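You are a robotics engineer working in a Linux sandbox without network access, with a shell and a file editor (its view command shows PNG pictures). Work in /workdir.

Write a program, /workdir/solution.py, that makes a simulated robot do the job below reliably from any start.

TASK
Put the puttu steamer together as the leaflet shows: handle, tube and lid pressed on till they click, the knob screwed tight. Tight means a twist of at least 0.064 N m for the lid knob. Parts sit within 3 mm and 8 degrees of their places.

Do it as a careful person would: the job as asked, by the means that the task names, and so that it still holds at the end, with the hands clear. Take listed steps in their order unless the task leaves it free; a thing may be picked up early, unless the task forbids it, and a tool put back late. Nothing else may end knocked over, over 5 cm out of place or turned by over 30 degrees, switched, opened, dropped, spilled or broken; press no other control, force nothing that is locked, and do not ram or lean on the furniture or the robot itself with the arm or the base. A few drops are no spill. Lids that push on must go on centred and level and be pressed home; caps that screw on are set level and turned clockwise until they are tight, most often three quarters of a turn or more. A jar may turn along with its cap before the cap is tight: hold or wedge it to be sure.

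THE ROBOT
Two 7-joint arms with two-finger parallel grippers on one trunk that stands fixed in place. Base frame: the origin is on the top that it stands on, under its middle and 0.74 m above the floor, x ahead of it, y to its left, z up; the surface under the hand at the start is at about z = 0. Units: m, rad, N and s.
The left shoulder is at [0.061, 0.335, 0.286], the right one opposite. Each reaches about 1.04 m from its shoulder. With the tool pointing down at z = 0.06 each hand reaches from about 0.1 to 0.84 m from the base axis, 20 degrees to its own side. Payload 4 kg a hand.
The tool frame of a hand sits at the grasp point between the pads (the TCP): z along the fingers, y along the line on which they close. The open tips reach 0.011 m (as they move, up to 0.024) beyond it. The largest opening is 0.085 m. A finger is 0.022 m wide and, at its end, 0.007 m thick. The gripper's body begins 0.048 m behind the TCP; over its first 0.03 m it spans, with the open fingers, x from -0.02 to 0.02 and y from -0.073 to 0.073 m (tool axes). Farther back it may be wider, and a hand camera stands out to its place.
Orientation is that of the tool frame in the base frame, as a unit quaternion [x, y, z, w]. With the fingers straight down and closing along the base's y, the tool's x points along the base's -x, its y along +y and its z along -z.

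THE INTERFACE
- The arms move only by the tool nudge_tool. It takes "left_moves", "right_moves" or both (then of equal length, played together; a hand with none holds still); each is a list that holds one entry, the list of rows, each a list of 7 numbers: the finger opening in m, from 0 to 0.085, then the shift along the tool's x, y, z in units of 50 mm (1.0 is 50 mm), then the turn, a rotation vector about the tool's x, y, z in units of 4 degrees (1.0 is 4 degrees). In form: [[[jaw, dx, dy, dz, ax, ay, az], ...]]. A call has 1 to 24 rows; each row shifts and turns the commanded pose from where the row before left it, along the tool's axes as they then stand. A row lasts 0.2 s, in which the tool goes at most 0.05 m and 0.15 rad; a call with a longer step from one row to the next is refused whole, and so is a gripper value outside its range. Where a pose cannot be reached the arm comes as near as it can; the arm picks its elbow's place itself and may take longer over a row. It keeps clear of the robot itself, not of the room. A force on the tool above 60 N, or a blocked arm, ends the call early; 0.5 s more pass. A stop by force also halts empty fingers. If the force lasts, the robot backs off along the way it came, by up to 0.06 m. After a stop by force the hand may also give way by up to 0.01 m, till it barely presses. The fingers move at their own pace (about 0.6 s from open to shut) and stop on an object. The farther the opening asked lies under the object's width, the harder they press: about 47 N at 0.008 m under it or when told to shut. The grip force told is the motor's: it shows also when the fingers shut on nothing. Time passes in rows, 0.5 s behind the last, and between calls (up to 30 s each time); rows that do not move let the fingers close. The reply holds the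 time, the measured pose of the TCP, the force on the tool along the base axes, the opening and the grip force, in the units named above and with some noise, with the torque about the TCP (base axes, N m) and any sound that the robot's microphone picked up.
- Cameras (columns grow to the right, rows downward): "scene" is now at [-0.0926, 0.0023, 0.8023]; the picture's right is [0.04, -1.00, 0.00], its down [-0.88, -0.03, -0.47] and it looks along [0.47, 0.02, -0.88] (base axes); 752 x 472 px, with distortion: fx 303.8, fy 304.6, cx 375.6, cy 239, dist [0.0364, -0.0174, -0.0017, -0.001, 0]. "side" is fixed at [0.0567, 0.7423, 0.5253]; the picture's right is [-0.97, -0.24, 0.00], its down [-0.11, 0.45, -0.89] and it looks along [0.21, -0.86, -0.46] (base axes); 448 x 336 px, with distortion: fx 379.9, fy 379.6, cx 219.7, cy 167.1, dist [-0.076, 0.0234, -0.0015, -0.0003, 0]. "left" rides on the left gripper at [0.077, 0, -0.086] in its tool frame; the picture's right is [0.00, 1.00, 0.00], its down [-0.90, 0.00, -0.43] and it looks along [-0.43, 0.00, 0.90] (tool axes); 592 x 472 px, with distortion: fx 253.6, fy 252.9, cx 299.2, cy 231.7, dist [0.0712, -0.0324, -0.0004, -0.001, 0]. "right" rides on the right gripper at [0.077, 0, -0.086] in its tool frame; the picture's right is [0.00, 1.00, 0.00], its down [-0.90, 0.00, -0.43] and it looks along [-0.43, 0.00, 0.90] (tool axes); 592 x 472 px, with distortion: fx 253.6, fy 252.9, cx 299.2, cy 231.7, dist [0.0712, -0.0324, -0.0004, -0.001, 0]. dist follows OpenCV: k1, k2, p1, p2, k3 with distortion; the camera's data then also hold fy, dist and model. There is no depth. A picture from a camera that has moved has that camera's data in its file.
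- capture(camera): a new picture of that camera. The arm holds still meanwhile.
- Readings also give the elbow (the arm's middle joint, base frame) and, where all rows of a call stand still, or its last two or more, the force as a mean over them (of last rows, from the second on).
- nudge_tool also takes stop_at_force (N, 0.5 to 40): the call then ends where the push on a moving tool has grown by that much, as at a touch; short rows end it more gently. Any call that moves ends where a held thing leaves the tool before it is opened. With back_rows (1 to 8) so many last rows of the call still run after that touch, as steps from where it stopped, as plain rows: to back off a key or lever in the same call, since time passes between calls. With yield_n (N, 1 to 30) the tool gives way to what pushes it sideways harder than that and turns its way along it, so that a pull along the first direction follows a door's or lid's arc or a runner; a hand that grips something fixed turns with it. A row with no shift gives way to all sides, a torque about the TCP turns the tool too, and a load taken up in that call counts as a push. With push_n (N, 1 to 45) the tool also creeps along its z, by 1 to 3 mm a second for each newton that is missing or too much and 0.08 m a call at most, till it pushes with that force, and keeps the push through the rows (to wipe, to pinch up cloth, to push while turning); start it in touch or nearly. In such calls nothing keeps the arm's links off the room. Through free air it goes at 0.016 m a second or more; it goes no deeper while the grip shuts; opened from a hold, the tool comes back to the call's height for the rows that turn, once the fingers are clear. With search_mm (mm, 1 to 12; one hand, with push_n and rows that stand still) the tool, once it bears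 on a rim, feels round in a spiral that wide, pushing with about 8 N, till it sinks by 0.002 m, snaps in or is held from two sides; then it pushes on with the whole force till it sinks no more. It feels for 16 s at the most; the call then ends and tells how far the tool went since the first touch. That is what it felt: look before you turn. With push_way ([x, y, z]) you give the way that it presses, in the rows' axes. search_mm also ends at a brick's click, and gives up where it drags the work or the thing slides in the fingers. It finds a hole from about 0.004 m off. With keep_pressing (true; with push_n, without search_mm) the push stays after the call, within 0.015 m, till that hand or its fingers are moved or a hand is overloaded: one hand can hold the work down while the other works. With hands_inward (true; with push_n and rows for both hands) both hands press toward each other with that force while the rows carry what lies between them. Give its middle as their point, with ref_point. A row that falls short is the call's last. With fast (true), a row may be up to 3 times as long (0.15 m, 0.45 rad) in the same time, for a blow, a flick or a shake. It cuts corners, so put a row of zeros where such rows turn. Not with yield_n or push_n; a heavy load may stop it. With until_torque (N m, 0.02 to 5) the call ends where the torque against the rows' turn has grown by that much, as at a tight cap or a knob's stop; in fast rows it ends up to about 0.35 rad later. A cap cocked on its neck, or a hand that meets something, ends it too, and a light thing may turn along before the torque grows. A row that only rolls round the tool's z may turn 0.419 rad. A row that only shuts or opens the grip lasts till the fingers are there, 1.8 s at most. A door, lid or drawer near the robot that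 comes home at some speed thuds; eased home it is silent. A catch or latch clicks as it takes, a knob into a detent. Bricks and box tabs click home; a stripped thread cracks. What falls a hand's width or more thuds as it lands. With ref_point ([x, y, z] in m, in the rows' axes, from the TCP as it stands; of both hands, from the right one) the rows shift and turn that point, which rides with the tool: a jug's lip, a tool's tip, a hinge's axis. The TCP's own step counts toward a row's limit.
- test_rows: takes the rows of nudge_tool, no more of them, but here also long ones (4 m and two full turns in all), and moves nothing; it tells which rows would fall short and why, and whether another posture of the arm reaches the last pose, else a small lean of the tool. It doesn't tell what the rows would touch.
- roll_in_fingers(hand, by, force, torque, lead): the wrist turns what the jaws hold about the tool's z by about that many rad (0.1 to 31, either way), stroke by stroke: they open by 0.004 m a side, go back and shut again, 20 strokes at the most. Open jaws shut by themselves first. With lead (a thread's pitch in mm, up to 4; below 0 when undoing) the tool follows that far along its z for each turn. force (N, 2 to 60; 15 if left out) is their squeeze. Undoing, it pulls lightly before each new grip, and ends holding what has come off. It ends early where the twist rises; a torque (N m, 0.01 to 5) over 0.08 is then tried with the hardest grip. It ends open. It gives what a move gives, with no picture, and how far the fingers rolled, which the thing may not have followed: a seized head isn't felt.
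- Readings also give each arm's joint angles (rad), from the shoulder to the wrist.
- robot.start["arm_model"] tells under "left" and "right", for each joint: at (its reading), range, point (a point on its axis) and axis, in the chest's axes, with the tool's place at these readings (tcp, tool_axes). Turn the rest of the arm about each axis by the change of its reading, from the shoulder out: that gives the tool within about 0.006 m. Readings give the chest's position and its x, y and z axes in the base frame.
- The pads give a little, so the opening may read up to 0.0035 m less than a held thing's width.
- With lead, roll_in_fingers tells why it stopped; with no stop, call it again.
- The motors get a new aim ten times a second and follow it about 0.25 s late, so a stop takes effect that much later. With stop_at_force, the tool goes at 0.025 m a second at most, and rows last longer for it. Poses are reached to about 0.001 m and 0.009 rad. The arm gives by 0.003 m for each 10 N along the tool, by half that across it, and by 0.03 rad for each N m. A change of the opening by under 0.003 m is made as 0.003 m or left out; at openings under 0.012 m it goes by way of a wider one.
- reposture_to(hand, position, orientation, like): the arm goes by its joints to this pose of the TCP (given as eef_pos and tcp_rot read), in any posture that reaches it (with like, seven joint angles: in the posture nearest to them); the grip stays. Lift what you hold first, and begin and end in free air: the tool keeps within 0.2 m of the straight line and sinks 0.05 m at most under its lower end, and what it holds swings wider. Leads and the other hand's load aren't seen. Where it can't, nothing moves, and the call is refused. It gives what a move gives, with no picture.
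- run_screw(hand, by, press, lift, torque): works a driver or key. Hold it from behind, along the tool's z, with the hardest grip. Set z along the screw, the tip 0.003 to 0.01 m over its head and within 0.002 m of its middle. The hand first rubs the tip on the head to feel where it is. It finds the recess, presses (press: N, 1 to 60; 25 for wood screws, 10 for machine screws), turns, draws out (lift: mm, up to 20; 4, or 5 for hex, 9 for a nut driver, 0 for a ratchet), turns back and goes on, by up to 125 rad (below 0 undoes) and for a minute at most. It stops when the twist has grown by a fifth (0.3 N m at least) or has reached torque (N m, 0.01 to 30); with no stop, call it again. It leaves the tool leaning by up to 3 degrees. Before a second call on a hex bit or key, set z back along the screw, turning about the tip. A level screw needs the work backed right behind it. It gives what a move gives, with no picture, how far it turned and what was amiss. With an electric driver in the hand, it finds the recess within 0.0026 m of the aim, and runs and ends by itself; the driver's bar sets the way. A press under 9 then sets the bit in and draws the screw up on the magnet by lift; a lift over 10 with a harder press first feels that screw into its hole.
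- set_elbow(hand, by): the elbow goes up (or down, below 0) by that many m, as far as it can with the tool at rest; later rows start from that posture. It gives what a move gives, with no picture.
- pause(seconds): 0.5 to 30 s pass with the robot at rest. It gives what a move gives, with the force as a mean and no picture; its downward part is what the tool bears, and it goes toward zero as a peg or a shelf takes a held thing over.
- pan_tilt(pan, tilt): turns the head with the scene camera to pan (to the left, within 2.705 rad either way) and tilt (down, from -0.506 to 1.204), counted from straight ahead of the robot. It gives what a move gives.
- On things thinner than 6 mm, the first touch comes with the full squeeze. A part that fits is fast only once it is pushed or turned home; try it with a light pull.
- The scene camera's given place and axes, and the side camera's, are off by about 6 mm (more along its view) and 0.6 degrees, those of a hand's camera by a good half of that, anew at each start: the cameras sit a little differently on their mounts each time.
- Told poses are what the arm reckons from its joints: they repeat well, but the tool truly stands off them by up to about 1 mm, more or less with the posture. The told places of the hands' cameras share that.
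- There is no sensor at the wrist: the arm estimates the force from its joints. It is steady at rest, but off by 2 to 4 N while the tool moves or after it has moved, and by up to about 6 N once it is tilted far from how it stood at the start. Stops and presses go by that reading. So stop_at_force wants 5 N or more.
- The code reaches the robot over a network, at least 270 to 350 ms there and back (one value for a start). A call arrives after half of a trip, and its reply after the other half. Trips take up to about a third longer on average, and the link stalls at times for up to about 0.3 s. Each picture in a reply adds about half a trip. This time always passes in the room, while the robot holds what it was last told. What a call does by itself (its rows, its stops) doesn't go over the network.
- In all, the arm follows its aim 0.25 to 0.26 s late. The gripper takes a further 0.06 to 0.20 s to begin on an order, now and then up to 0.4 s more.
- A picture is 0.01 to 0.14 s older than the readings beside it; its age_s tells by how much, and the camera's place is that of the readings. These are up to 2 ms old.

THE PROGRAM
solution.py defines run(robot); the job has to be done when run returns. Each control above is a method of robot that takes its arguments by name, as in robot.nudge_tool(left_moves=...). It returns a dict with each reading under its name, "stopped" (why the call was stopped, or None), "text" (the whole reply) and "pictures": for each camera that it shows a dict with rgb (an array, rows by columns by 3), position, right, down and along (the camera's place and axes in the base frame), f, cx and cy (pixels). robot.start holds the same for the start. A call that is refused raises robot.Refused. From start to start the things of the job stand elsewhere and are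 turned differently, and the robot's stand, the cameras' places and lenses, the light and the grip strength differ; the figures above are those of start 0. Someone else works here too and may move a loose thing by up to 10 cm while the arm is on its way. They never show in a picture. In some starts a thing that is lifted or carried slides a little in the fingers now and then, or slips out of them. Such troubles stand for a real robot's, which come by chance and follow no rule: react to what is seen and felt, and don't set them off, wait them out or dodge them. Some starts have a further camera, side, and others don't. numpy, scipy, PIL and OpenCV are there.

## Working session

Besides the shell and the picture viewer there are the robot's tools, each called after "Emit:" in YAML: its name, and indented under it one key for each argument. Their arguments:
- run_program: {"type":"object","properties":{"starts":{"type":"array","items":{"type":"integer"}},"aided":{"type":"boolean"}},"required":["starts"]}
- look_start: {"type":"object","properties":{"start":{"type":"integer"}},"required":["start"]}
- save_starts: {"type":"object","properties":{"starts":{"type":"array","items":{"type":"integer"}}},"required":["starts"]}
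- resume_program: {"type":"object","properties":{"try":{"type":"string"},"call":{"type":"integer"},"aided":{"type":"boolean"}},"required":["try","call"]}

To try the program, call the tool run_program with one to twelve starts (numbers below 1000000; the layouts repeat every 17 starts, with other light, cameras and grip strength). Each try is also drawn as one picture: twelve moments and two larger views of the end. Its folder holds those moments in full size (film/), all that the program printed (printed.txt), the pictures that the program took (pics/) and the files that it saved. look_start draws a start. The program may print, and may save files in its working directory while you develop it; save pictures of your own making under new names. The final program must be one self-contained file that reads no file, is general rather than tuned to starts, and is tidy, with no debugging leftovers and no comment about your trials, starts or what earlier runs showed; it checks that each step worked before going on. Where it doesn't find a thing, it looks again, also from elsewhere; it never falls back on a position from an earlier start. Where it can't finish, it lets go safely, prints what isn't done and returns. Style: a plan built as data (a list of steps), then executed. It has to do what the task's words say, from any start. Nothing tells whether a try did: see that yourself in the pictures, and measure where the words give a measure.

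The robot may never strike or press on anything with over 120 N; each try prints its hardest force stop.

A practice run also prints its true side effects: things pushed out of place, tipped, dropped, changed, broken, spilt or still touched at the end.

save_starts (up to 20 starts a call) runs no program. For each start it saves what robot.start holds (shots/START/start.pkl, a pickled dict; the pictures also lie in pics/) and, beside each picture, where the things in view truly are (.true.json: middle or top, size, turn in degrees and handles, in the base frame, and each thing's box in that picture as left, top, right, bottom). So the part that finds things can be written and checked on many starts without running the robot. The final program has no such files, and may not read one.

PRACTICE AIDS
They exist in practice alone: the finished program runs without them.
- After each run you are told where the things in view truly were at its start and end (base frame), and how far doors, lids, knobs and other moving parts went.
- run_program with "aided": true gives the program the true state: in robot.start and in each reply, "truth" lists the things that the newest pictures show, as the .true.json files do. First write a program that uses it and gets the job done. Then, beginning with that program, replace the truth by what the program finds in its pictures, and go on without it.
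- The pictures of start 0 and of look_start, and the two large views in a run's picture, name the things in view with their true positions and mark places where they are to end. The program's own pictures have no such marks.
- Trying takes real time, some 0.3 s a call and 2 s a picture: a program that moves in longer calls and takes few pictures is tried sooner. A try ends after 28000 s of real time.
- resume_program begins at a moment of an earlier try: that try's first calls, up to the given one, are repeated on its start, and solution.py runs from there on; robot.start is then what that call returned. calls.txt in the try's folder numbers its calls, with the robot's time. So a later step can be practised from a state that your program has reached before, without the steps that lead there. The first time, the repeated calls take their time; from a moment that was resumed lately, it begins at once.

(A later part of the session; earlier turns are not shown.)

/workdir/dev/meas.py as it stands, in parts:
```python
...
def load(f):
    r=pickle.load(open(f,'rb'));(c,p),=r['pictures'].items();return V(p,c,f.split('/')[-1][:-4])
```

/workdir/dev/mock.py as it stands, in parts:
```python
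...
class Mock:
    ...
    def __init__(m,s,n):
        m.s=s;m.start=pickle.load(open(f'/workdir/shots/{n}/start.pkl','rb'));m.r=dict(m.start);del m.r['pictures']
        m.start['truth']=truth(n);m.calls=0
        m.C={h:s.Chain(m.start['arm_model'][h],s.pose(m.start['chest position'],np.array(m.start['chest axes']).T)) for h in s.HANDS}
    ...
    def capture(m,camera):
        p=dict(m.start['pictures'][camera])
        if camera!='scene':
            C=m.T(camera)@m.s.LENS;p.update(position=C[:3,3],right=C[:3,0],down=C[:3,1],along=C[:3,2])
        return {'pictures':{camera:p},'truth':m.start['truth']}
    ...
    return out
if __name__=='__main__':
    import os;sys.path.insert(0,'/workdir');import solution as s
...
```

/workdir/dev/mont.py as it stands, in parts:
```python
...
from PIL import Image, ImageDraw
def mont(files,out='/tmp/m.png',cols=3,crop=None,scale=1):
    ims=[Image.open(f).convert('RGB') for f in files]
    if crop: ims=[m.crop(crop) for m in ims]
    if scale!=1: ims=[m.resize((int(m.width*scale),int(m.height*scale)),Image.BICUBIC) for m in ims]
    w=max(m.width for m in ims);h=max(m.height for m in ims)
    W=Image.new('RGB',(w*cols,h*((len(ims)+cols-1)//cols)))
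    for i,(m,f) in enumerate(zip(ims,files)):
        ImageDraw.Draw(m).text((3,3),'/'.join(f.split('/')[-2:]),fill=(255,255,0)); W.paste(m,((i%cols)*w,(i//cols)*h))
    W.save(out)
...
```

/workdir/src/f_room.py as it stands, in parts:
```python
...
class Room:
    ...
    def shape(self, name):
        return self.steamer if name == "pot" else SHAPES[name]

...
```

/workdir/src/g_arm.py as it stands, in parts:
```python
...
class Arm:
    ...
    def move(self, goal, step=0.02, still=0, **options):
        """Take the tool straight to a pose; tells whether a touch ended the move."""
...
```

Emit:
run_program:
  starts: [0,1,2,3,4,5,6,7,8]
  aided: true

```text
start 0: the program ran to its end; ended at 231 s after 105 calls; force stops 0; side effects: none; picture: runs/024_start0/film.png
truly, at the start (base frame, m): puttu pot middle [0.234, -0.038, 0.056], turned -108.0 degrees; gasket ring middle [0.334, 0.18, 0.015], turned 72.0 degrees; steam disc middle [0.249, 0.257, 0.023], turned -41.0 degrees; wooden grip sleeve middle [0.435, -0.218, 0.039], turned 47.0 degrees; puttu tube middle [0.453, 0.073, 0.028], turned -77.0 degrees; tube lid middle [0.373, -0.331, 0.021], turned 37.0 degrees; lid knob middle [0.293, -0.267, 0.021], turned -111.0 degrees; pot handle middle [0.21, -0.313, 0.021], turned -178.0 degrees; puttu steamer leaflet middle [0.609, -0.179, 0.133], turned -85.0 degrees; parts board middle [0.324, -0.257, 0.005], turned -89.0 degrees; parts board middle [0.338, 0.238, 0.005], turned -93.0 degrees
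truly, at the end (base frame, m): puttu pot middle [0.234, -0.038, 0.056], turned -108.0 degrees; gasket ring middle [0.334, 0.18, 0.015], turned 72.0 degrees; steam disc middle [0.249, 0.257, 0.023], turned -41.0 degrees; wooden grip sleeve middle [0.435, -0.218, 0.039], turned 47.0 degrees; puttu tube middle [0.453, 0.073, 0.028], turned -77.0 degrees; tube lid middle [0.373, -0.331, 0.021], turned 37.0 degrees; lid knob middle [0.293, -0.267, 0.021], turned -111.0 degrees; pot handle middle [0.21, -0.313, 0.021], turned -178.0 degrees; parts board middle [0.324, -0.257, 0.005], turned -89.0 degrees; parts board middle [0.338, 0.238, 0.005], turned -93.0 degrees; puttu steamer leaflet middle [0.609, -0.179, 0.133], turned -85.0 degrees
1 scene scene 1.2 cpu 0.5
2 survey left 4.3 cpu 0.7
3 survey left 6.6 cpu 0.9
4 survey right 11.7 cpu 1.2
5 survey right 17.1 cpu 1.4
6 scene scene 38.0 cpu 1.4
7 pot left 49.3 cpu 2.6
8 pot left 60.3 cpu 2.9
9 pot left 64.2 cpu 3.1
10 pot left 69.5 cpu 3.4
11 ring left 72.8 cpu 3.6
12 ring left 79.1 cpu 3.9
13 disc left 82.0 cpu 4.1
14 disc left 85.7 cpu 4.3
15 tube left 90.9 cpu 4.6
16 tube left 96.4 cpu 4.8
17 pot right 126.8 cpu 10.2
18 pot right 135.5 cpu 10.5
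19 pot right 150.0 cpu 11.5
20 pot right 156.6 cpu 11.8
21 handle right 162.2 cpu 12.0
22 handle right 176.5 cpu 13.2
23 sleeve right 181.4 cpu 13.6
24 sleeve right 192.8 cpu 14.0
25 lid right 195.8 cpu 14.2
26 lid right 201.6 cpu 14.4
27 knob right 204.7 cpu 14.6
28 knob right 212.1 cpu 15.0

start 1: the program ran to its end; ended at 276 s after 110 calls; force stops 0; side effects: none; picture: runs/024_start1/film.png
truly, at the start (base frame, m): puttu pot middle [0.325, -0.098, 0.056], turned -29.0 degrees; gasket ring middle [0.438, 0.149, 0.015], turned 103.0 degrees; steam disc middle [0.331, 0.049, 0.023], turned -138.0 degrees; wooden grip sleeve middle [0.456, -0.279, 0.034], turned -45.0 degrees; puttu tube middle [0.347, 0.14, 0.038], turned 49.0 degrees; tube lid middle [0.431, -0.399, 0.021], turned 15.0 degrees; lid knob middle [0.304, -0.214, 0.011], turned 16.0 degrees; pot handle middle [0.291, -0.426, 0.021], turned 70.0 degrees; puttu steamer leaflet middle [0.623, -0.253, 0.133], turned -91.0 degrees; parts board middle [0.314, 0.131, 0.005], turned -97.0 degrees; parts board middle [0.321, -0.371, 0.005], turned -92.0 degrees
truly, at the end (base frame, m): puttu pot middle [0.325, -0.098, 0.056], turned -29.0 degrees; gasket ring middle [0.438, 0.149, 0.015], turned 103.0 degrees; steam disc middle [0.331, 0.049, 0.023], turned -138.0 degrees; wooden grip sleeve middle [0.456, -0.279, 0.034], turned -45.0 degrees; puttu tube middle [0.347, 0.14, 0.038], turned 49.0 degrees; tube lid middle [0.431, -0.399, 0.021], turned 15.0 degrees; lid knob middle [0.304, -0.214, 0.011], turned 16.0 degrees; pot handle middle [0.291, -0.426, 0.021], turned 70.0 degrees; parts board middle [0.321, -0.371, 0.005], turned -92.0 degrees; parts board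 middle [0.314, 0.131, 0.005], turned -97.0 degrees; puttu steamer leaflet middle [0.623, -0.253, 0.133], turned -91.0 degrees
1 scene scene 1.4 cpu 0.5
2 survey left 14.4 cpu 2.5
3 survey left 17.4 cpu 2.7
4 survey right 20.7 cpu 2.9
5 survey right 23.6 cpu 3.1
6 scene scene 42.4 cpu 3.1
7 pot left 55.2 cpu 4.8
8 pot left 64.5 cpu 5.1
9 pot left 72.5 cpu 5.4
10 pot left 97.6 cpu 9.4
TROUBLE ring the left camera cannot get a view
11 ring left 151.3 cpu 59.2
12 disc left 156.7 cpu 59.5
13 disc left 162.6 cpu 59.8
14 tube left 164.9 cpu 60.0
15 tube left 170.5 cpu 60.3
16 pot right 194.9 cpu 64.1
17 pot right 203.7 cpu 64.4
18 pot right 209.1 cpu 64.7
19 pot right 216.2 cpu 65.0
20 handle right 226.0 cpu 65.4
21 handle right 231.7 cpu 65.6
22 sleeve right 234.7 cpu 65.9
23 sleeve right 238.9 cpu 66.1
24 lid right 243.4 cpu 66.3
25 lid right 249.9 cpu 66.5
26 knob right 255.7 cpu 66.8
27 knob right 261.7 cpu 67.0

start 2: the program ran to its end; ended at 243 s after 104 calls; force stops 0; side effects: none; picture: runs/024_start2/film.png
truly, at the start (base frame, m): puttu pot middle [0.232, -0.111, 0.056], turned -67.0 degrees; gasket ring middle [0.292, 0.123, 0.015], turned 54.0 degrees; steam disc middle [0.41, 0.093, 0.023], turned -100.0 degrees; wooden grip sleeve middle [0.321, -0.268, 0.035], turned -34.0 degrees; puttu tube middle [0.329, 0.223, 0.035], turned 170.0 degrees; tube lid middle [0.229, -0.297, 0.021], turned 70.0 degrees; lid knob middle [0.402, -0.35, 0.021], turned -108.0 degrees; pot handle middle [0.269, -0.454, 0.021], turned 82.0 degrees; puttu steamer leaflet middle [0.606, -0.296, 0.133], turned -89.0 degrees; parts board middle [0.34, 0.13, 0.005], turned -87.0 degrees; parts board middle [0.325, -0.37, 0.005], turned -90.0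 degrees
truly, at the end (base frame, m): puttu pot middle [0.232, -0.111, 0.056], turned -67.0 degrees; gasket ring middle [0.292, 0.123, 0.015], turned 54.0 degrees; steam disc middle [0.41, 0.093, 0.023], turned -100.0 degrees; wooden grip sleeve middle [0.321, -0.268, 0.035], turned -34.0 degrees; puttu tube middle [0.329, 0.223, 0.035], turned 170.0 degrees; tube lid middle [0.229, -0.297, 0.021], turned 70.0 degrees; lid knob middle [0.402, -0.35, 0.021], turned -108.0 degrees; pot handle middle [0.269, -0.454, 0.021], turned 82.0 degrees; parts board middle [0.325, -0.37, 0.005], turned -90.0 degrees; puttu steamer leaflet middle [0.606, -0.296, 0.133], turned -89.0 degrees; parts board middle [0.34, 0.13, 0.005], turned -87.0 degrees
1 scene scene 1.3 cpu 0.5
2 survey left 7.2 cpu 0.7
3 survey left 9.8 cpu 0.9
4 survey right 13.0 cpu 1.1
5 survey right 16.2 cpu 1.4
6 scene scene 44.9 cpu 4.9
7 pot left 60.0 cpu 7.3
8 pot left 69.8 cpu 7.5
9 pot left 78.4 cpu 7.9
10 pot left 82.5 cpu 8.1
11 ring left 86.6 cpu 8.3
12 ring left 90.3 cpu 8.5
13 disc left 93.0 cpu 8.8
14 disc left 96.7 cpu 9.0
15 tube left 99.2 cpu 9.2
16 tube left 105.6 cpu 9.4
17 pot right 143.0 cpu 15.7
18 pot right 150.6 cpu 16.0
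19 pot right 158.2 cpu 16.3
20 pot right 174.3 cpu 17.4
21 handle right 180.1 cpu 17.6
22 handle right 189.9 cpu 17.8
23 sleeve right 193.3 cpu 18.0
24 sleeve right 197.5 cpu 18.3
25 lid right 202.8 cpu 18.5
26 lid right 224.7 cpu 20.2
27 knob right 229.5 cpu 20.4
28 knob right 232.7 cpu 20.7

start 3: the program ran to its end; ended at 264 s after 103 calls; force stops 0; side effects: none; picture: runs/024_start3/film.png
truly, at the start (base frame, m): puttu pot middle [0.228, -0.076, 0.056], turned 11.0 degrees; gasket ring middle [0.364, 0.119, 0.015], turned 72.0 degrees; steam disc middle [0.241, 0.192, 0.023], turned 133.0 degrees; wooden grip sleeve middle [0.311, -0.36, 0.039], turned -80.0 degrees; puttu tube middle [0.327, 0.215, 0.038], turned -124.0 degrees; tube lid middle [0.428, -0.389, 0.021], turned 153.0 degrees; lid knob middle [0.298, -0.251, 0.021], turned -176.0 degrees; pot handle middle [0.38, -0.266, 0.021], turned 92.0 degrees; puttu steamer leaflet middle [0.609, -0.247, 0.133], turned -88.0 degrees; parts board middle [0.31, 0.178, 0.005], turned -97.0 degrees; parts board middle [0.325, -0.32, 0.005], turned -90.0 degrees
truly, at the end (base frame, m): puttu pot middle [0.228, -0.076, 0.056], turned 11.0 degrees; gasket ring middle [0.364, 0.119, 0.015], turned 72.0 degrees; steam disc middle [0.241, 0.192, 0.023], turned 133.0 degrees; wooden grip sleeve middle [0.311, -0.36, 0.039], turned -80.0 degrees; puttu tube middle [0.327, 0.215, 0.038], turned -124.0 degrees; tube lid middle [0.428, -0.389, 0.021], turned 153.0 degrees; lid knob middle [0.298, -0.251, 0.021], turned -176.0 degrees; pot handle middle [0.38, -0.266, 0.021], turned 92.0 degrees; parts board middle [0.325, -0.32, 0.005], turned -90.0 degrees; parts board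 middle [0.31, 0.178, 0.005], turned -97.0 degrees; puttu steamer leaflet middle [0.609, -0.247, 0.133], turned -88.0 degrees
1 scene scene 1.4 cpu 0.5
2 survey left 4.3 cpu 0.6
3 survey left 7.8 cpu 0.9
4 survey right 11.7 cpu 1.0
5 survey right 14.5 cpu 1.2
6 scene scene 46.2 cpu 4.8
7 pot left 59.6 cpu 6.4
8 pot left 70.3 cpu 6.7
9 pot left 87.7 cpu 18.8
10 pot left 109.5 cpu 31.8
11 ring left 115.8 cpu 32.1
12 ring left 119.9 cpu 32.3
13 disc left 124.1 cpu 32.5
14 disc left 133.3 cpu 32.7
15 tube left 135.7 cpu 32.9
16 tube left 144.7 cpu 33.2
17 pot right 169.9 cpu 38.5
18 pot right 177.0 cpu 38.7
19 pot right 185.0 cpu 39.0
20 pot right 200.3 cpu 39.3
21 handle right 208.3 cpu 39.6
22 handle right 214.3 cpu 39.8
23 sleeve right 216.9 cpu 40.0
24 sleeve right 222.4 cpu 40.3
25 lid right 230.5 cpu 40.6
26 lid right 238.4 cpu 40.8
27 knob right 241.2 cpu 41.0
28 knob right 247.9 cpu 41.3

start 4: the program ran to its end; ended at 252 s after 108 calls; force stops 0; side effects: none; picture: runs/024_start4/film.png
truly, at the start (base frame, m): puttu pot middle [0.289, -0.09, 0.056], turned -151.0 degrees; gasket ring middle [0.23, 0.119, 0.015], turned -48.0 degrees; steam disc middle [0.234, 0.273, 0.02], turned 31.0 degrees; wooden grip sleeve middle [0.441, -0.269, 0.039], turned -128.0 degrees; puttu tube middle [0.32, 0.086, 0.035], turned -117.0 degrees; tube lid middle [0.321, -0.402, 0.02], turned -93.0 degrees; lid knob middle [0.284, -0.276, 0.021], turned -51.0 degrees; pot handle middle [0.194, -0.392, 0.02], turned -33.0 degrees; puttu steamer leaflet middle [0.615, -0.201, 0.133], turned -93.0 degrees; parts board middle [0.324, -0.313, 0.005], turned -87.0 degrees; parts board middle [0.325, 0.18, 0.005], turned -90.0 degrees
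truly, at the end (base frame, m): puttu pot middle [0.289, -0.09, 0.056], turned -151.0 degrees; gasket ring middle [0.23, 0.119, 0.015], turned -48.0 degrees; steam disc middle [0.234, 0.273, 0.02], turned 31.0 degrees; wooden grip sleeve middle [0.441, -0.269, 0.039], turned -128.0 degrees; puttu tube middle [0.32, 0.086, 0.035], turned -117.0 degrees; tube lid middle [0.321, -0.402, 0.02], turned -93.0 degrees; lid knob middle [0.284, -0.276, 0.021], turned -51.0 degrees; pot handle middle [0.194, -0.392, 0.02], turned -33.0 degrees; parts board middle [0.324, -0.313, 0.005], turned -87.0 degrees; parts board middle [0.325, 0.18, 0.005], turned -90.0 degrees; puttu steamer leaflet middle [0.615, -0.201, 0.133], turned -93.0 degrees
1 scene scene 1.3 cpu 0.4
2 survey left 3.8 cpu 0.6
3 survey left 7.0 cpu 0.8
4 survey right 36.9 cpu 12.2
5 survey right 40.2 cpu 12.4
6 scene scene 55.2 cpu 14.8
7 pot left 69.5 cpu 16.5
8 pot left 78.6 cpu 16.7
9 pot left 91.9 cpu 20.5
10 pot left 102.3 cpu 25.2
11 ring left 107.4 cpu 25.4
12 ring left 116.0 cpu 25.7
13 disc left 119.9 cpu 25.9
14 disc left 123.5 cpu 26.1
15 tube left 127.6 cpu 26.4
16 tube left 133.3 cpu 26.7
17 pot right 165.4 cpu 29.7
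18 pot right 173.3 cpu 30.0
19 pot right 177.6 cpu 30.2
20 pot right 183.5 cpu 30.5
21 handle right 189.6 cpu 30.7
22 handle right 205.9 cpu 31.7
23 sleeve right 211.2 cpu 32.0
24 sleeve right 216.2 cpu 32.2
25 lid right 220.9 cpu 32.5
26 lid right 224.5 cpu 32.7
27 knob right 227.6 cpu 32.9
28 knob right 231.9 cpu 33.2

start 5: the program ran to its end; ended at 269 s after 112 calls; force stops 0; side effects: none; picture: runs/024_start5/film.png
truly, at the start (base frame, m): puttu pot middle [0.2, 0.119, 0.056], turned 35.0 degrees; gasket ring middle [0.358, 0.24, 0.013], turned -103.0 degrees; steam disc middle [0.17, 0.407, 0.023], turned 48.0 degrees; wooden grip sleeve middle [0.348, -0.211, 0.039], turned 180.0 degrees; puttu tube middle [0.412, 0.399, 0.035], turned 22.0 degrees; tube lid middle [0.263, -0.265, 0.018], turned -165.0 degrees; lid knob middle [0.346, -0.11, 0.021], turned 177.0 degrees; pot handle middle [0.164, -0.21, 0.021], turned 113.0 degrees; puttu steamer leaflet middle [0.549, 0.012, 0.133], turned -98.0 degrees; parts board middle [0.275, 0.33, 0.005], turned -90.0 degrees; parts board middle [0.275, -0.17, 0.005], turned -90.0 degrees
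truly, at the end (base frame, m): puttu pot middle [0.2, 0.119, 0.056], turned 35.0 degrees; gasket ring middle [0.358, 0.24, 0.013], turned -103.0 degrees; steam disc middle [0.17, 0.407, 0.023], turned 48.0 degrees; wooden grip sleeve middle [0.348, -0.211, 0.039], turned 180.0 degrees; puttu tube middle [0.49, 0.258, 0.028], turned -39.0 degrees; tube lid middle [0.263, -0.265, 0.018], turned -165.0 degrees; lid knob middle [0.283, -0.133, 0.021], turned 173.0 degrees; pot handle middle [0.164, -0.21, 0.021], turned 113.0 degrees; parts board middle [0.275, 0.33, 0.005], turned -90.0 degrees; parts board middle [0.275, -0.17, 0.005], turned -90.0 degrees
1 scene scene 1.4 cpu 0.5
2 survey left 24.0 cpu 1.3
3 survey left 27.0 cpu 1.5
4 survey right 42.2 cpu 2.3
5 survey right 44.6 cpu 2.5
6 scene scene 48.4 cpu 2.5
7 pot left 64.2 cpu 5.4
8 pot left 73.7 cpu 5.7
9 pot left 80.0 cpu 5.9
10 pot left 101.2 cpu 8.5
11 ring left 117.6 cpu 9.8
12 ring left 124.2 cpu 10.0
13 disc left 127.0 cpu 10.2
14 disc left 131.1 cpu 10.4
15 tube left 135.2 cpu 10.6
16 tube left 141.2 cpu 10.8
17 pot right 174.4 cpu 16.1
18 pot right 184.1 cpu 16.4
19 pot right 196.0 cpu 24.4
20 pot right 214.3 cpu 37.3
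21 handle right 219.9 cpu 37.6
22 handle right 227.0 cpu 37.9
23 sleeve right 233.7 cpu 38.2
24 sleeve right 238.9 cpu 38.5
25 lid right 244.7 cpu 38.9
26 lid right 250.9 cpu 39.1
27 knob right 255.9 cpu 39.3
28 knob right 259.6 cpu 39.6

start 6: the program ran to its end; ended at 229 s after 107 calls; force stops 0; side effects: pt tube on the floor; picture: runs/024_start6/film.png
truly, at the start (base frame, m): puttu pot middle [0.259, -0.092, 0.056], turned 13.0 degrees; gasket ring middle [0.192, 0.098, 0.013], turned -146.0 degrees; steam disc middle [0.441, 0.082, 0.023], turned 161.0 degrees; wooden grip sleeve middle [0.396, -0.383, 0.039], turned 164.0 degrees; puttu tube middle [0.42, 0.184, 0.037], turned -59.0 degrees; tube lid middle [0.266, -0.445, 0.021], turned 9.0 degrees; lid knob middle [0.323, -0.293, 0.011], turned 46.0 degrees; pot handle middle [0.211, -0.323, 0.021], turned -120.0 degrees; parts board middle [0.325, 0.128, 0.005], turned -94.0 degrees; puttu steamer leaflet middle [0.616, -0.276, 0.133], turned -91.0 degrees; parts board middle [0.32, -0.386, 0.005], turned -91.0 degrees
truly, at the end (base frame, m): puttu pot middle [0.259, -0.092, 0.056], turned 13.0 degrees; gasket ring middle [0.192, 0.098, 0.013], turned -146.0 degrees; steam disc middle [0.441, 0.082, 0.023], turned 161.0 degrees; wooden grip sleeve middle [0.396, -0.383, 0.039], turned 164.0 degrees; puttu tube middle [0.196, 1.087, -0.712], turned -140.0 degrees; tube lid middle [0.266, -0.445, 0.021], turned 9.0 degrees; lid knob middle [0.323, -0.293, 0.011], turned 46.0 degrees; pot handle middle [0.211, -0.323, 0.021], turned -120.0 degrees; parts board middle [0.32, -0.386, 0.005], turned -91.0 degrees; parts board middle [0.325, 0.128, 0.005], turned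 -94.0 degrees; puttu steamer leaflet middle [0.616, -0.276, 0.133], turned -91.0 degrees
1 scene scene 1.4 cpu 0.5
2 survey left 15.4 cpu 2.4
3 survey left 17.8 cpu 2.6
4 survey right 23.0 cpu 3.2
5 survey right 26.1 cpu 3.5
6 scene scene 48.1 cpu 3.6
7 pot left 60.4 cpu 5.1
8 pot left 69.9 cpu 5.4
9 pot left 78.4 cpu 5.6
10 pot left 82.6 cpu 5.9
11 ring left 87.2 cpu 6.2
12 ring left 91.0 cpu 6.4
13 disc left 93.8 cpu 6.6
14 disc left 99.4 cpu 6.8
15 tube left 101.8 cpu 7.0
16 tube left 107.0 cpu 7.3
17 pot right 144.0 cpu 14.0
18 pot right 150.5 cpu 14.3
19 pot right 160.9 cpu 14.7
20 pot right 166.9 cpu 15.0
21 handle right 171.4 cpu 15.2
22 handle right 177.0 cpu 15.4
23 sleeve right 182.0 cpu 15.7
24 sleeve right 186.8 cpu 15.9
25 lid right 193.5 cpu 16.3
26 lid right 200.7 cpu 16.5
27 knob right 205.3 cpu 16.7
28 knob right 211.1 cpu 16.9

start 7: the program ran to its end; ended at 199 s after 93 calls; force stops 0; side effects: none; picture: runs/024_start7/film.png
truly, at the start (base frame, m): puttu pot middle [0.331, 0.071, 0.056], turned 160.0 degrees; gasket ring middle [0.328, 0.214, 0.015], turned -14.0 degrees; steam disc middle [0.437, 0.297, 0.023], turned 35.0 degrees; wooden grip sleeve middle [0.358, -0.283, 0.039], turned -108.0 degrees; puttu tube middle [0.356, 0.337, 0.038], turned 8.0 degrees; tube lid middle [0.454, -0.281, 0.019], turned -23.0 degrees; lid knob middle [0.25, -0.215, 0.021], turned -59.0 degrees; pot handle middle [0.278, -0.13, 0.02], turned 120.0 degrees; parts board middle [0.324, 0.295, 0.005], turned -89.0 degrees; puttu steamer leaflet middle [0.618, -0.094, 0.133], turned -92.0 degrees; parts board middle [0.327, -0.224, 0.005], turned -94.0 degrees
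truly, at the end (base frame, m): puttu pot middle [0.331, 0.071, 0.056], turned 160.0 degrees; gasket ring middle [0.328, 0.214, 0.015], turned -14.0 degrees; steam disc middle [0.437, 0.297, 0.023], turned 35.0 degrees; wooden grip sleeve middle [0.358, -0.283, 0.039], turned -108.0 degrees; puttu tube middle [0.356, 0.337, 0.038], turned 8.0 degrees; tube lid middle [0.454, -0.281, 0.019], turned -23.0 degrees; lid knob middle [0.25, -0.215, 0.021], turned -59.0 degrees; pot handle middle [0.278, -0.13, 0.02], turned 120.0 degrees; parts board middle [0.324, 0.295, 0.005], turned -89.0 degrees; parts board middle [0.327, -0.224, 0.005], turned -94.0 degrees
1 scene scene 1.3 cpu 0.5
2 survey left 4.6 cpu 0.6
3 survey left 6.8 cpu 0.9
4 survey right 11.9 cpu 1.2
5 survey right 20.8 cpu 1.8
6 scene scene 43.8 cpu 1.9
7 pot left 60.5 cpu 4.6
8 pot left 66.9 cpu 4.9
9 pot left 70.9 cpu 5.2
10 pot left 77.3 cpu 5.6
11 ring left 80.6 cpu 5.8
12 ring left 87.2 cpu 6.0
13 disc left 89.9 cpu 6.2
14 disc left 93.5 cpu 6.4
15 tube left 96.2 cpu 6.6
16 tube left 102.4 cpu 6.9
17 pot right 126.3 cpu 9.6
18 pot right 136.9 cpu 9.9
19 pot right 145.7 cpu 10.2
20 pot right 156.6 cpu 10.5
21 handle right 159.8 cpu 10.7
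22 handle right 164.1 cpu 11.0
23 sleeve right 168.2 cpu 11.3
24 sleeve right 171.1 cpu 11.5
25 lid right 173.6 cpu 11.8
26 lid right 178.0 cpu 12.0
27 knob right 183.1 cpu 12.3
28 knob right 187.1 cpu 12.6

start 8: the program ran to its end; ended at 213 s after 100 calls; force stops 0; side effects: none; picture: runs/024_start8/film.png
truly, at the start (base frame, m): puttu pot middle [0.308, -0.072, 0.056], turned 177.0 degrees; gasket ring middle [0.354, 0.256, 0.013], turned 121.0 degrees; steam disc middle [0.326, 0.088, 0.023], turned 133.0 degrees; wooden grip sleeve middle [0.442, -0.276, 0.039], turned 152.0 degrees; puttu tube middle [0.41, 0.15, 0.038], turned 51.0 degrees; tube lid middle [0.442, -0.395, 0.018], turned 100.0 degrees; lid knob middle [0.143, -0.366, 0.011], turned -34.0 degrees; pot handle middle [0.304, -0.241, 0.021], turned -143.0 degrees; parts board middle [0.335, 0.165, 0.005], turned -88.0 degrees; puttu steamer leaflet middle [0.616, -0.073, 0.133], turned -93.0 degrees; parts board middle [0.325, -0.32, 0.005], turned -90.0 degrees
truly, at the end (base frame, m): puttu pot middle [0.308, -0.072, 0.056], turned 177.0 degrees; gasket ring middle [0.354, 0.256, 0.013], turned 121.0 degrees; steam disc middle [0.326, 0.088, 0.023], turned 133.0 degrees; wooden grip sleeve middle [0.442, -0.276, 0.039], turned 152.0 degrees; puttu tube middle [0.41, 0.15, 0.038], turned 51.0 degrees; tube lid middle [0.48, -0.439, 0.011], turned 101.0 degrees; lid knob middle [0.143, -0.366, 0.011], turned -34.0 degrees; pot handle middle [0.304, -0.241, 0.021], turned -143.0 degrees; parts board middle [0.325, -0.32, 0.005], turned -90.0 degrees; parts board middle [0.335, 0.165, 0.005], turned -88.0 degrees
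1 scene scene 1.4 cpu 0.5
2 survey left 15.9 cpu 3.8
3 survey left 18.2 cpu 4.0
4 survey right 22.2 cpu 4.2
5 survey right 24.8 cpu 4.4
6 scene scene 46.4 cpu 4.5
7 pot left 56.7 cpu 5.3
8 pot left 62.8 cpu 5.6
9 pot left 75.3 cpu 6.6
10 pot left 83.5 cpu 6.9
11 ring left 89.4 cpu 7.3
12 ring left 95.5 cpu 7.5
13 disc left 100.8 cpu 7.8
14 disc left 110.0 cpu 8.1
15 tube left 112.3 cpu 8.3
16 tube left 119.9 cpu 8.5
17 pot right 153.1 cpu 14.2
18 pot right 158.4 cpu 14.5
19 pot right 162.3 cpu 14.8
20 pot right 168.9 cpu 15.1
21 handle right 171.9 cpu 15.4
22 handle right 175.1 cpu 15.6
23 sleeve right 180.4 cpu 16.0
24 sleeve right 185.4 cpu 16.3
25 lid right 190.6 cpu 16.6
26 lid right 201.7 cpu 17.1
27 knob right 206.3 cpu 17.5
28 knob right 212.7 cpu 17.7
```

```bash
cd /workdir; cat > /tmp/track.py <<'EOF'
import pickle,glob,sys,numpy as np
for d in sys.argv[1:]:
    last={}
    for f in sorted(glob.glob(d+'/[0-9]*.pkl')):
        r=pickle.load(open(f,'rb'))
        for t in r['truth']:
            if 'board' in t['name']: continue
            c=np.array(t['centre'])
            if t['name'] in last and np.abs(c-last[t['name']][0]).max()>0.0015: print(d,last[t['name']][1],'->',f.split('/')[-1],r['state']['time_s'],t['name'],last[t['name']][0],c,t['yaw'],t['tilt'])
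            last[t['name']]=(c,f.split('/')[-1])
EOF
python /tmp/track.py runs/024_start*
```

```text
runs/024_start5 09_pot_left.pkl -> 10_ring_left.pkl 117.6 puttu tube [0.412 0.399 0.035] [0.49  0.258 0.028] -39.0 91
runs/024_start5 26_knob_right.pkl -> 27_knob_right.pkl 259.6 lid knob [ 0.346 -0.11   0.021] [ 0.283 -0.133  0.021] 173.0 0
runs/024_start6 00_scene_scene.pkl -> 01_survey_left.pkl 15.4 puttu tube [0.418 0.189 0.037] [0.42  0.184 0.037] -59.0 92
runs/024_start6 01_survey_left.pkl -> 02_survey_left.pkl 17.8 puttu tube [0.42  0.184 0.037] [0.419 0.186 0.037] -57.0 92
runs/024_start6 02_survey_left.pkl -> 03_survey_right.pkl 23.0 puttu tube [0.419 0.186 0.037] [0.417 0.19  0.037] -43.0 92
runs/024_start6 03_survey_right.pkl -> 04_survey_right.pkl 26.1 puttu tube [0.417 0.19  0.037] [0.42  0.184 0.037] -59.0 92
runs/024_start6 04_survey_right.pkl -> 05_scene_scene.pkl 48.1 puttu tube [0.42  0.184 0.037] [0.417 0.191 0.037] -38.0 92
runs/024_start6 05_scene_scene.pkl -> 06_pot_left.pkl 60.4 puttu tube [0.417 0.191 0.037] [ 0.196  1.087 -0.712] -140.0 91
runs/024_start8 24_lid_right.pkl -> 25_lid_right.pkl 201.7 tube lid [ 0.442 -0.395  0.018] [ 0.48  -0.439  0.011] 101.0 0
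```

View /workdir/runs/024_start6/film.png

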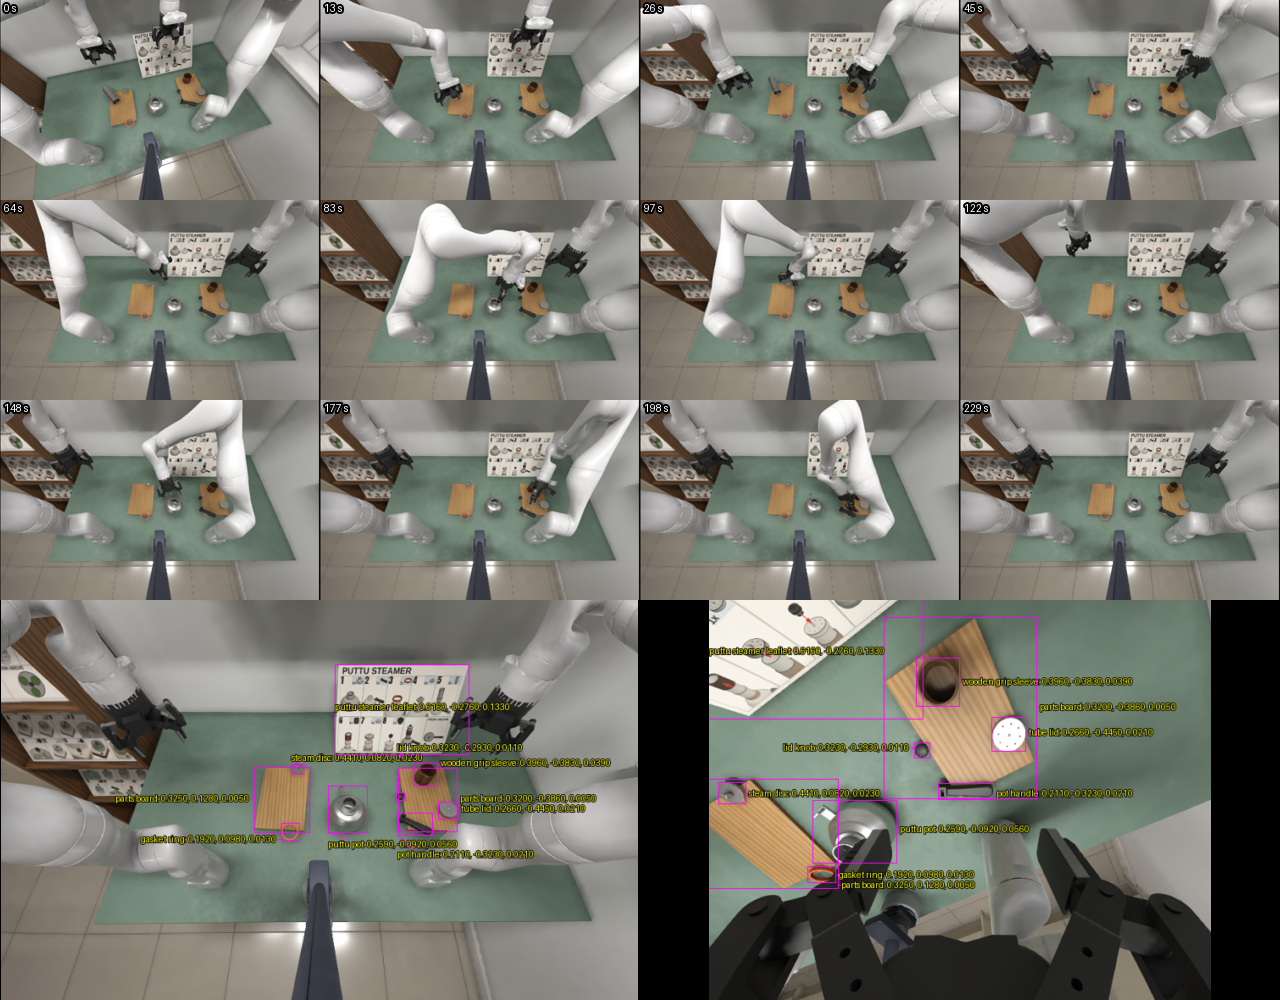

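```bash
cd /workdir; cat > solution.py <<'EOF'
import numpy as np
def run(robot):
    last={t['name']:t['centre'] for t in robot.start['truth']};first=dict(last)
    for k in range(24):
        r=robot.pause(seconds=4+k*0.7)
        for t in robot.capture(camera='scene')['truth']:
            n=t['name']
            if 'board' in n: continue
            if n in last and np.abs(np.subtract(t['centre'],last[n])).max()>0.0015: print(r['time_s'],n,t['centre'],t['yaw'],t['tilt'])
            last[n]=t['centre']
EOF
```

```text
(no output)
```

Emit:
run_program:
  starts: [5,6,23,13]
  aided: true

```text
start 5: the program ran to its end; ended at 322 s after 48 calls; force stops 0; side effects: none; picture: runs/025_start5/film.png
truly, at the start (base frame, m): puttu pot middle [0.2, 0.119, 0.056], turned 35.0 degrees; gasket ring middle [0.358, 0.24, 0.013], turned -103.0 degrees; steam disc middle [0.17, 0.407, 0.023], turned 48.0 degrees; wooden grip sleeve middle [0.348, -0.211, 0.039], turned 180.0 degrees; puttu tube middle [0.412, 0.399, 0.035], turned 22.0 degrees; tube lid middle [0.263, -0.265, 0.018], turned -165.0 degrees; lid knob middle [0.346, -0.11, 0.021], turned 177.0 degrees; pot handle middle [0.164, -0.21, 0.021], turned 113.0 degrees; puttu steamer leaflet middle [0.549, 0.012, 0.133], turned -98.0 degrees; parts board middle [0.275, 0.33, 0.005], turned -90.0 degrees; parts board middle [0.275, -0.17, 0.005], turned -90.0 degrees
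truly, at the end (base frame, m): puttu pot middle [0.2, 0.119, 0.056], turned 35.0 degrees; gasket ring middle [0.358, 0.24, 0.013], turned -103.0 degrees; steam disc middle [0.17, 0.407, 0.023], turned 48.0 degrees; wooden grip sleeve middle [0.348, -0.211, 0.039], turned 180.0 degrees; puttu tube middle [0.412, 0.399, 0.035], turned 22.0 degrees; tube lid middle [0.263, -0.265, 0.018], turned -165.0 degrees; lid knob middle [0.346, -0.11, 0.021], turned 177.0 degrees; pot handle middle [0.164, -0.21, 0.021], turned 113.0 degrees; puttu steamer leaflet middle [0.549, 0.012, 0.133], turned -98.0 degrees; parts board middle [0.275, 0.33, 0.005], turned -90.0 degrees; parts board middle [0.275, -0.17, 0.005], turned -90.0 degrees

start 6: the program ran to its end; ended at 321 s after 48 calls; force stops 0; side effects: pt tube on the floor; picture: runs/025_start6/film.png
truly, at the start (base frame, m): puttu pot middle [0.259, -0.092, 0.056], turned 13.0 degrees; gasket ring middle [0.192, 0.098, 0.013], turned -146.0 degrees; steam disc middle [0.441, 0.082, 0.023], turned 161.0 degrees; wooden grip sleeve middle [0.396, -0.383, 0.039], turned 164.0 degrees; puttu tube middle [0.42, 0.184, 0.037], turned -59.0 degrees; tube lid middle [0.266, -0.445, 0.021], turned 9.0 degrees; lid knob middle [0.323, -0.293, 0.011], turned 46.0 degrees; pot handle middle [0.211, -0.323, 0.021], turned -120.0 degrees; parts board middle [0.325, 0.128, 0.005], turned -94.0 degrees; puttu steamer leaflet middle [0.616, -0.276, 0.133], turned -91.0 degrees; parts board middle [0.32, -0.386, 0.005], turned -91.0 degrees
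truly, at the end (base frame, m): puttu pot middle [0.259, -0.092, 0.056], turned 13.0 degrees; gasket ring middle [0.192, 0.098, 0.013], turned -146.0 degrees; steam disc middle [0.441, 0.082, 0.023], turned 161.0 degrees; wooden grip sleeve middle [0.396, -0.383, 0.039], turned 164.0 degrees; puttu tube middle [0.463, 1.137, -0.712], turned 55.0 degrees; tube lid middle [0.266, -0.445, 0.021], turned 9.0 degrees; lid knob middle [0.323, -0.293, 0.011], turned 46.0 degrees; pot handle middle [0.211, -0.323, 0.021], turned -120.0 degrees; parts board middle [0.325, 0.128, 0.005], turned -94.0 degrees; puttu steamer leaflet middle [0.616, -0.276, 0.133], turned -91.0 degrees; parts board middle [0.32, -0.386, 0.005], turned -91.0 degrees
10.8 puttu tube [0.418, 0.189, 0.037] -46.0 93
17.5 puttu tube [0.42, 0.185, 0.037] -59.0 92
24.9 puttu tube [0.418, 0.19, 0.037] -47.0 93
33.1 puttu tube [0.42, 0.185, 0.037] -59.0 92
41.9 puttu tube [0.418, 0.19, 0.037] -48.0 92
51.4 puttu tube [0.416, 0.194, 0.037] 53.0 92
61.7 puttu tube [0.463, 1.137, -0.712] 55.0 91

start 23: the program ran to its end; ended at 321 s after 48 calls; force stops 0; side effects: none; picture: runs/025_start23/film.png
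truly, at the start (base frame, m): puttu pot middle [0.259, -0.092, 0.056], turned 13.0 degrees; gasket ring middle [0.192, 0.098, 0.013], turned -146.0 degrees; steam disc middle [0.441, 0.082, 0.023], turned 161.0 degrees; wooden grip sleeve middle [0.396, -0.383, 0.039], turned 164.0 degrees; puttu tube middle [0.42, 0.185, 0.037], turned -58.0 degrees; tube lid middle [0.266, -0.445, 0.021], turned 9.0 degrees; lid knob middle [0.323, -0.293, 0.011], turned 46.0 degrees; pot handle middle [0.211, -0.323, 0.021], turned -120.0 degrees; parts board middle [0.325, 0.128, 0.005], turned -94.0 degrees; puttu steamer leaflet middle [0.616, -0.276, 0.133], turned -91.0 degrees; parts board middle [0.32, -0.386, 0.005], turned -91.0 degrees
truly, at the end (base frame, m): puttu pot middle [0.259, -0.092, 0.056], turned 13.0 degrees; gasket ring middle [0.192, 0.098, 0.013], turned -146.0 degrees; steam disc middle [0.441, 0.082, 0.023], turned 161.0 degrees; wooden grip sleeve middle [0.396, -0.383, 0.039], turned 164.0 degrees; puttu tube middle [0.538, 1.092, -0.612], turned -13.0 degrees; tube lid middle [0.266, -0.445, 0.021], turned 9.0 degrees; lid knob middle [0.323, -0.293, 0.011], turned 46.0 degrees; pot handle middle [0.211, -0.323, 0.021], turned -120.0 degrees; parts board middle [0.325, 0.128, 0.005], turned -94.0 degrees; puttu steamer leaflet middle [0.616, -0.276, 0.133], turned -91.0 degrees; parts board middle [0.32, -0.386, 0.005], turned -91.0 degrees
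4.7 puttu tube [0.418, 0.189, 0.037] -50.0 92
10.7 puttu tube [0.42, 0.184, 0.037] -59.0 92
17.4 puttu tube [0.417, 0.191, 0.037] -38.0 92
24.9 puttu tube [0.42, 0.184, 0.037] -59.0 92
33.0 puttu tube [0.418, 0.19, 0.037] -44.0 92
51.4 puttu tube [0.419, 0.186, 0.037] -58.0 92
61.6 puttu tube [0.538, 1.092, -0.612] -13.0 91

start 13: the program ran to its end; ended at 324 s after 48 calls; force stops 0; side effects: none; picture: runs/025_start13/film.png
truly, at the start (base frame, m): puttu pot middle [0.23, -0.022, 0.056], turned -94.0 degrees; gasket ring middle [0.354, 0.142, 0.013], turned 15.0 degrees; steam disc middle [0.269, 0.232, 0.023], turned 101.0 degrees; wooden grip sleeve middle [0.447, -0.255, 0.039], turned 25.0 degrees; puttu tube middle [0.432, 0.292, 0.035], turned -52.0 degrees; tube lid middle [0.384, -0.348, 0.021], turned 2.0 degrees; lid knob middle [0.286, -0.194, 0.021], turned 75.0 degrees; pot handle middle [0.262, -0.309, 0.021], turned 1.0 degrees; puttu steamer leaflet middle [0.606, -0.189, 0.133], turned -90.0 degrees; parts board middle [0.325, -0.27, 0.005], turned -90.0 degrees; parts board middle [0.309, 0.228, 0.005], turned -85.0 degrees
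truly, at the end (base frame, m): puttu pot middle [0.23, -0.022, 0.056], turned -94.0 degrees; gasket ring middle [0.354, 0.142, 0.013], turned 15.0 degrees; steam disc middle [0.269, 0.232, 0.023], turned 101.0 degrees; wooden grip sleeve middle [0.447, -0.255, 0.039], turned 25.0 degrees; puttu tube middle [0.432, 0.292, 0.035], turned -52.0 degrees; tube lid middle [0.384, -0.348, 0.021], turned 2.0 degrees; lid knob middle [0.286, -0.194, 0.021], turned 75.0 degrees; pot handle middle [0.262, -0.309, 0.021], turned 1.0 degrees; puttu steamer leaflet middle [0.606, -0.189, 0.133], turned -90.0 degrees; parts board middle [0.325, -0.27, 0.005], turned -90.0 degrees; parts board middle [0.309, 0.228, 0.005], turned -85.0 degrees
```

```bash
cd /workdir
sed -n 1,200p runs/024_start5/calls.txt | cut -c1-260 | sed -n 36,50p; ls runs/024_start5/film runs/024_start5/pics | head -30
```

```text
36 80.3 s capture
37 85.3 s reposture_to
38 88.4 s reposture_to
39 91.6 s reposture_to
40 94.9 s reposture_to
41 96.8 s reposture_to
42 99.4 s reposture_to
43 101.2 s reposture_to
44 101.6 s capture
45 104.8 s reposture_to
46 107.2 s reposture_to
47 109.3 s reposture_to
48 112.2 s reposture_to
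49 115.2 s reposture_to
50 117.6 s reposture_to
runs/024_start5/film:
00_0s.png
01_13s.png
02_30s.png
03_48s.png
04_61s.png
05_80s.png
06_105s.png
07_131s.png
08_156s.png
09_196s.png
10_239s.png
11_269s.png

runs/024_start5/pics:
000_left.json
000_left.png
000_right.json
000_right.png
000_scene.json
000_scene.png
000_side.json
000_side.png
002_scene.json
002_scene.png
015_left.json
015_left.png
017_left.json
017_left.png
027_right.json
```

View /workdir/runs/024_start5/film.png

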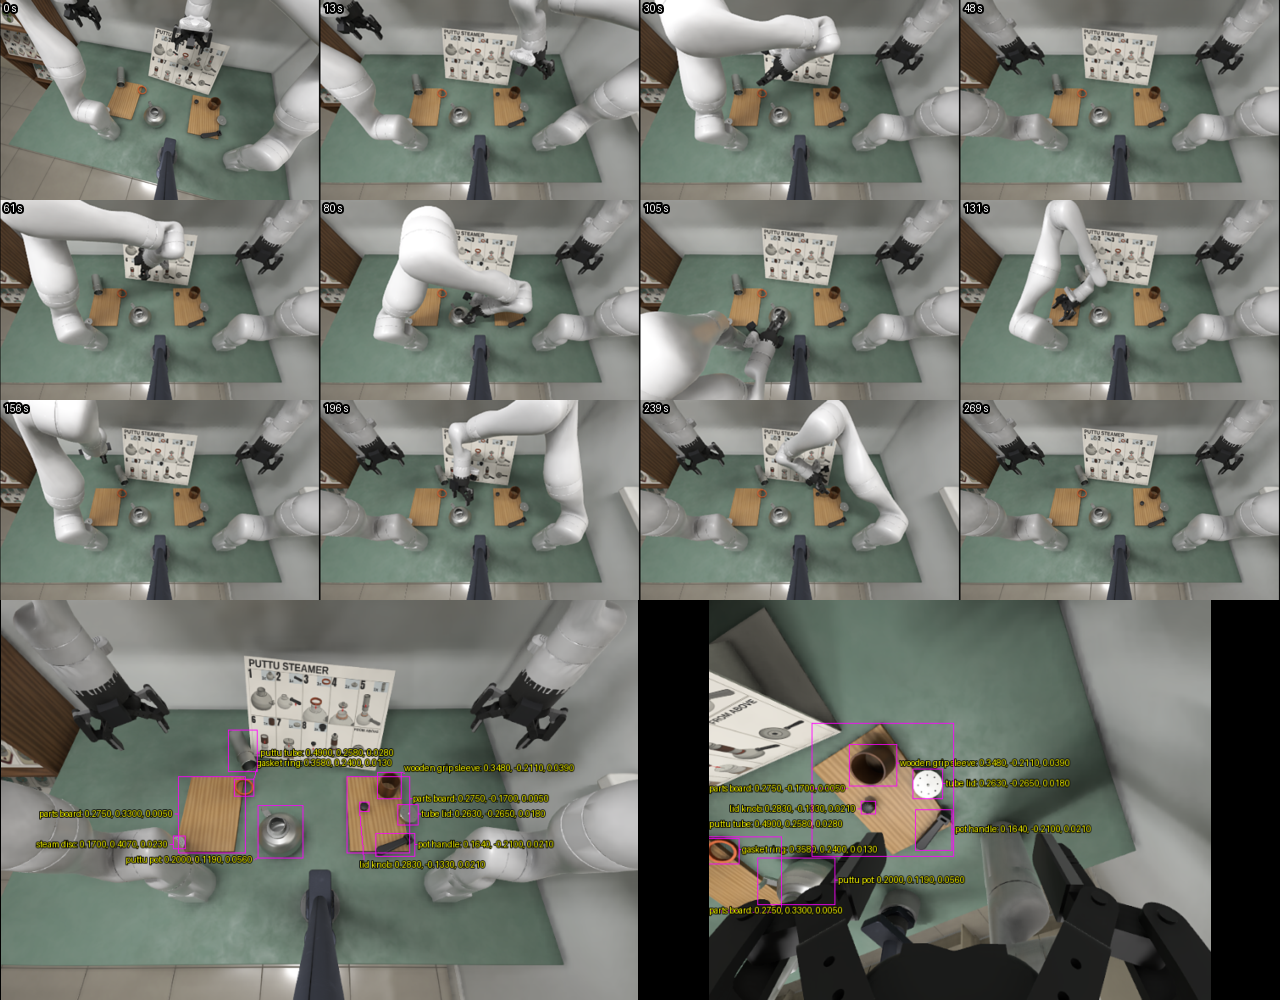

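```bash
cd /workdir; cat > dev/sheet.py <<'EOF'
import sys,pickle,glob,numpy as np,cv2
from PIL import Image
def sheet(ims,cols,out='/tmp/m.png'):
    h=max(i.shape[0] for i in ims);w=max(i.shape[1] for i in ims);W=np.zeros((h*((len(ims)+cols-1)//cols),w*cols,3),np.uint8)
    for k,i in enumerate(ims): W[k//cols*h:k//cols*h+i.shape[0],k%cols*w:k%cols*w+i.shape[1]]=i
    Image.fromarray(W).save(out)
def label(im,s):
    im=np.ascontiguousarray(im);cv2.putText(im,s,(2,11),0,0.38,(255,255,0),1,cv2.LINE_AA);return im
if __name__=='__main__':
    cols,scale=int(sys.argv[1]),float(sys.argv[2]);ims=[]
    for f in sys.argv[3:]:
        r=pickle.load(open(f,'rb'));(c,p),=r['pictures'].items();im=p['rgb']
        if scale<0: h=int(-scale);im=im[232-h:232+h,299-h:299+h]
        else: im=cv2.resize(im,None,fx=scale,fy=scale,interpolation=cv2.INTER_AREA)
        ims.append(label(im,f.split('start')[-1][:-4]))
    sheet(ims,cols)
EOF
python dev/sheet.py 4 0.75 runs/024_start{1,4,8}/0[1-4]*.pkl; cp /tmp/m.png /tmp/m2.png; python dev/sheet.py 9 -90 runs/024_start*/*_{disc,knob,lid}_*.pkl
```

```text
(no output)
```

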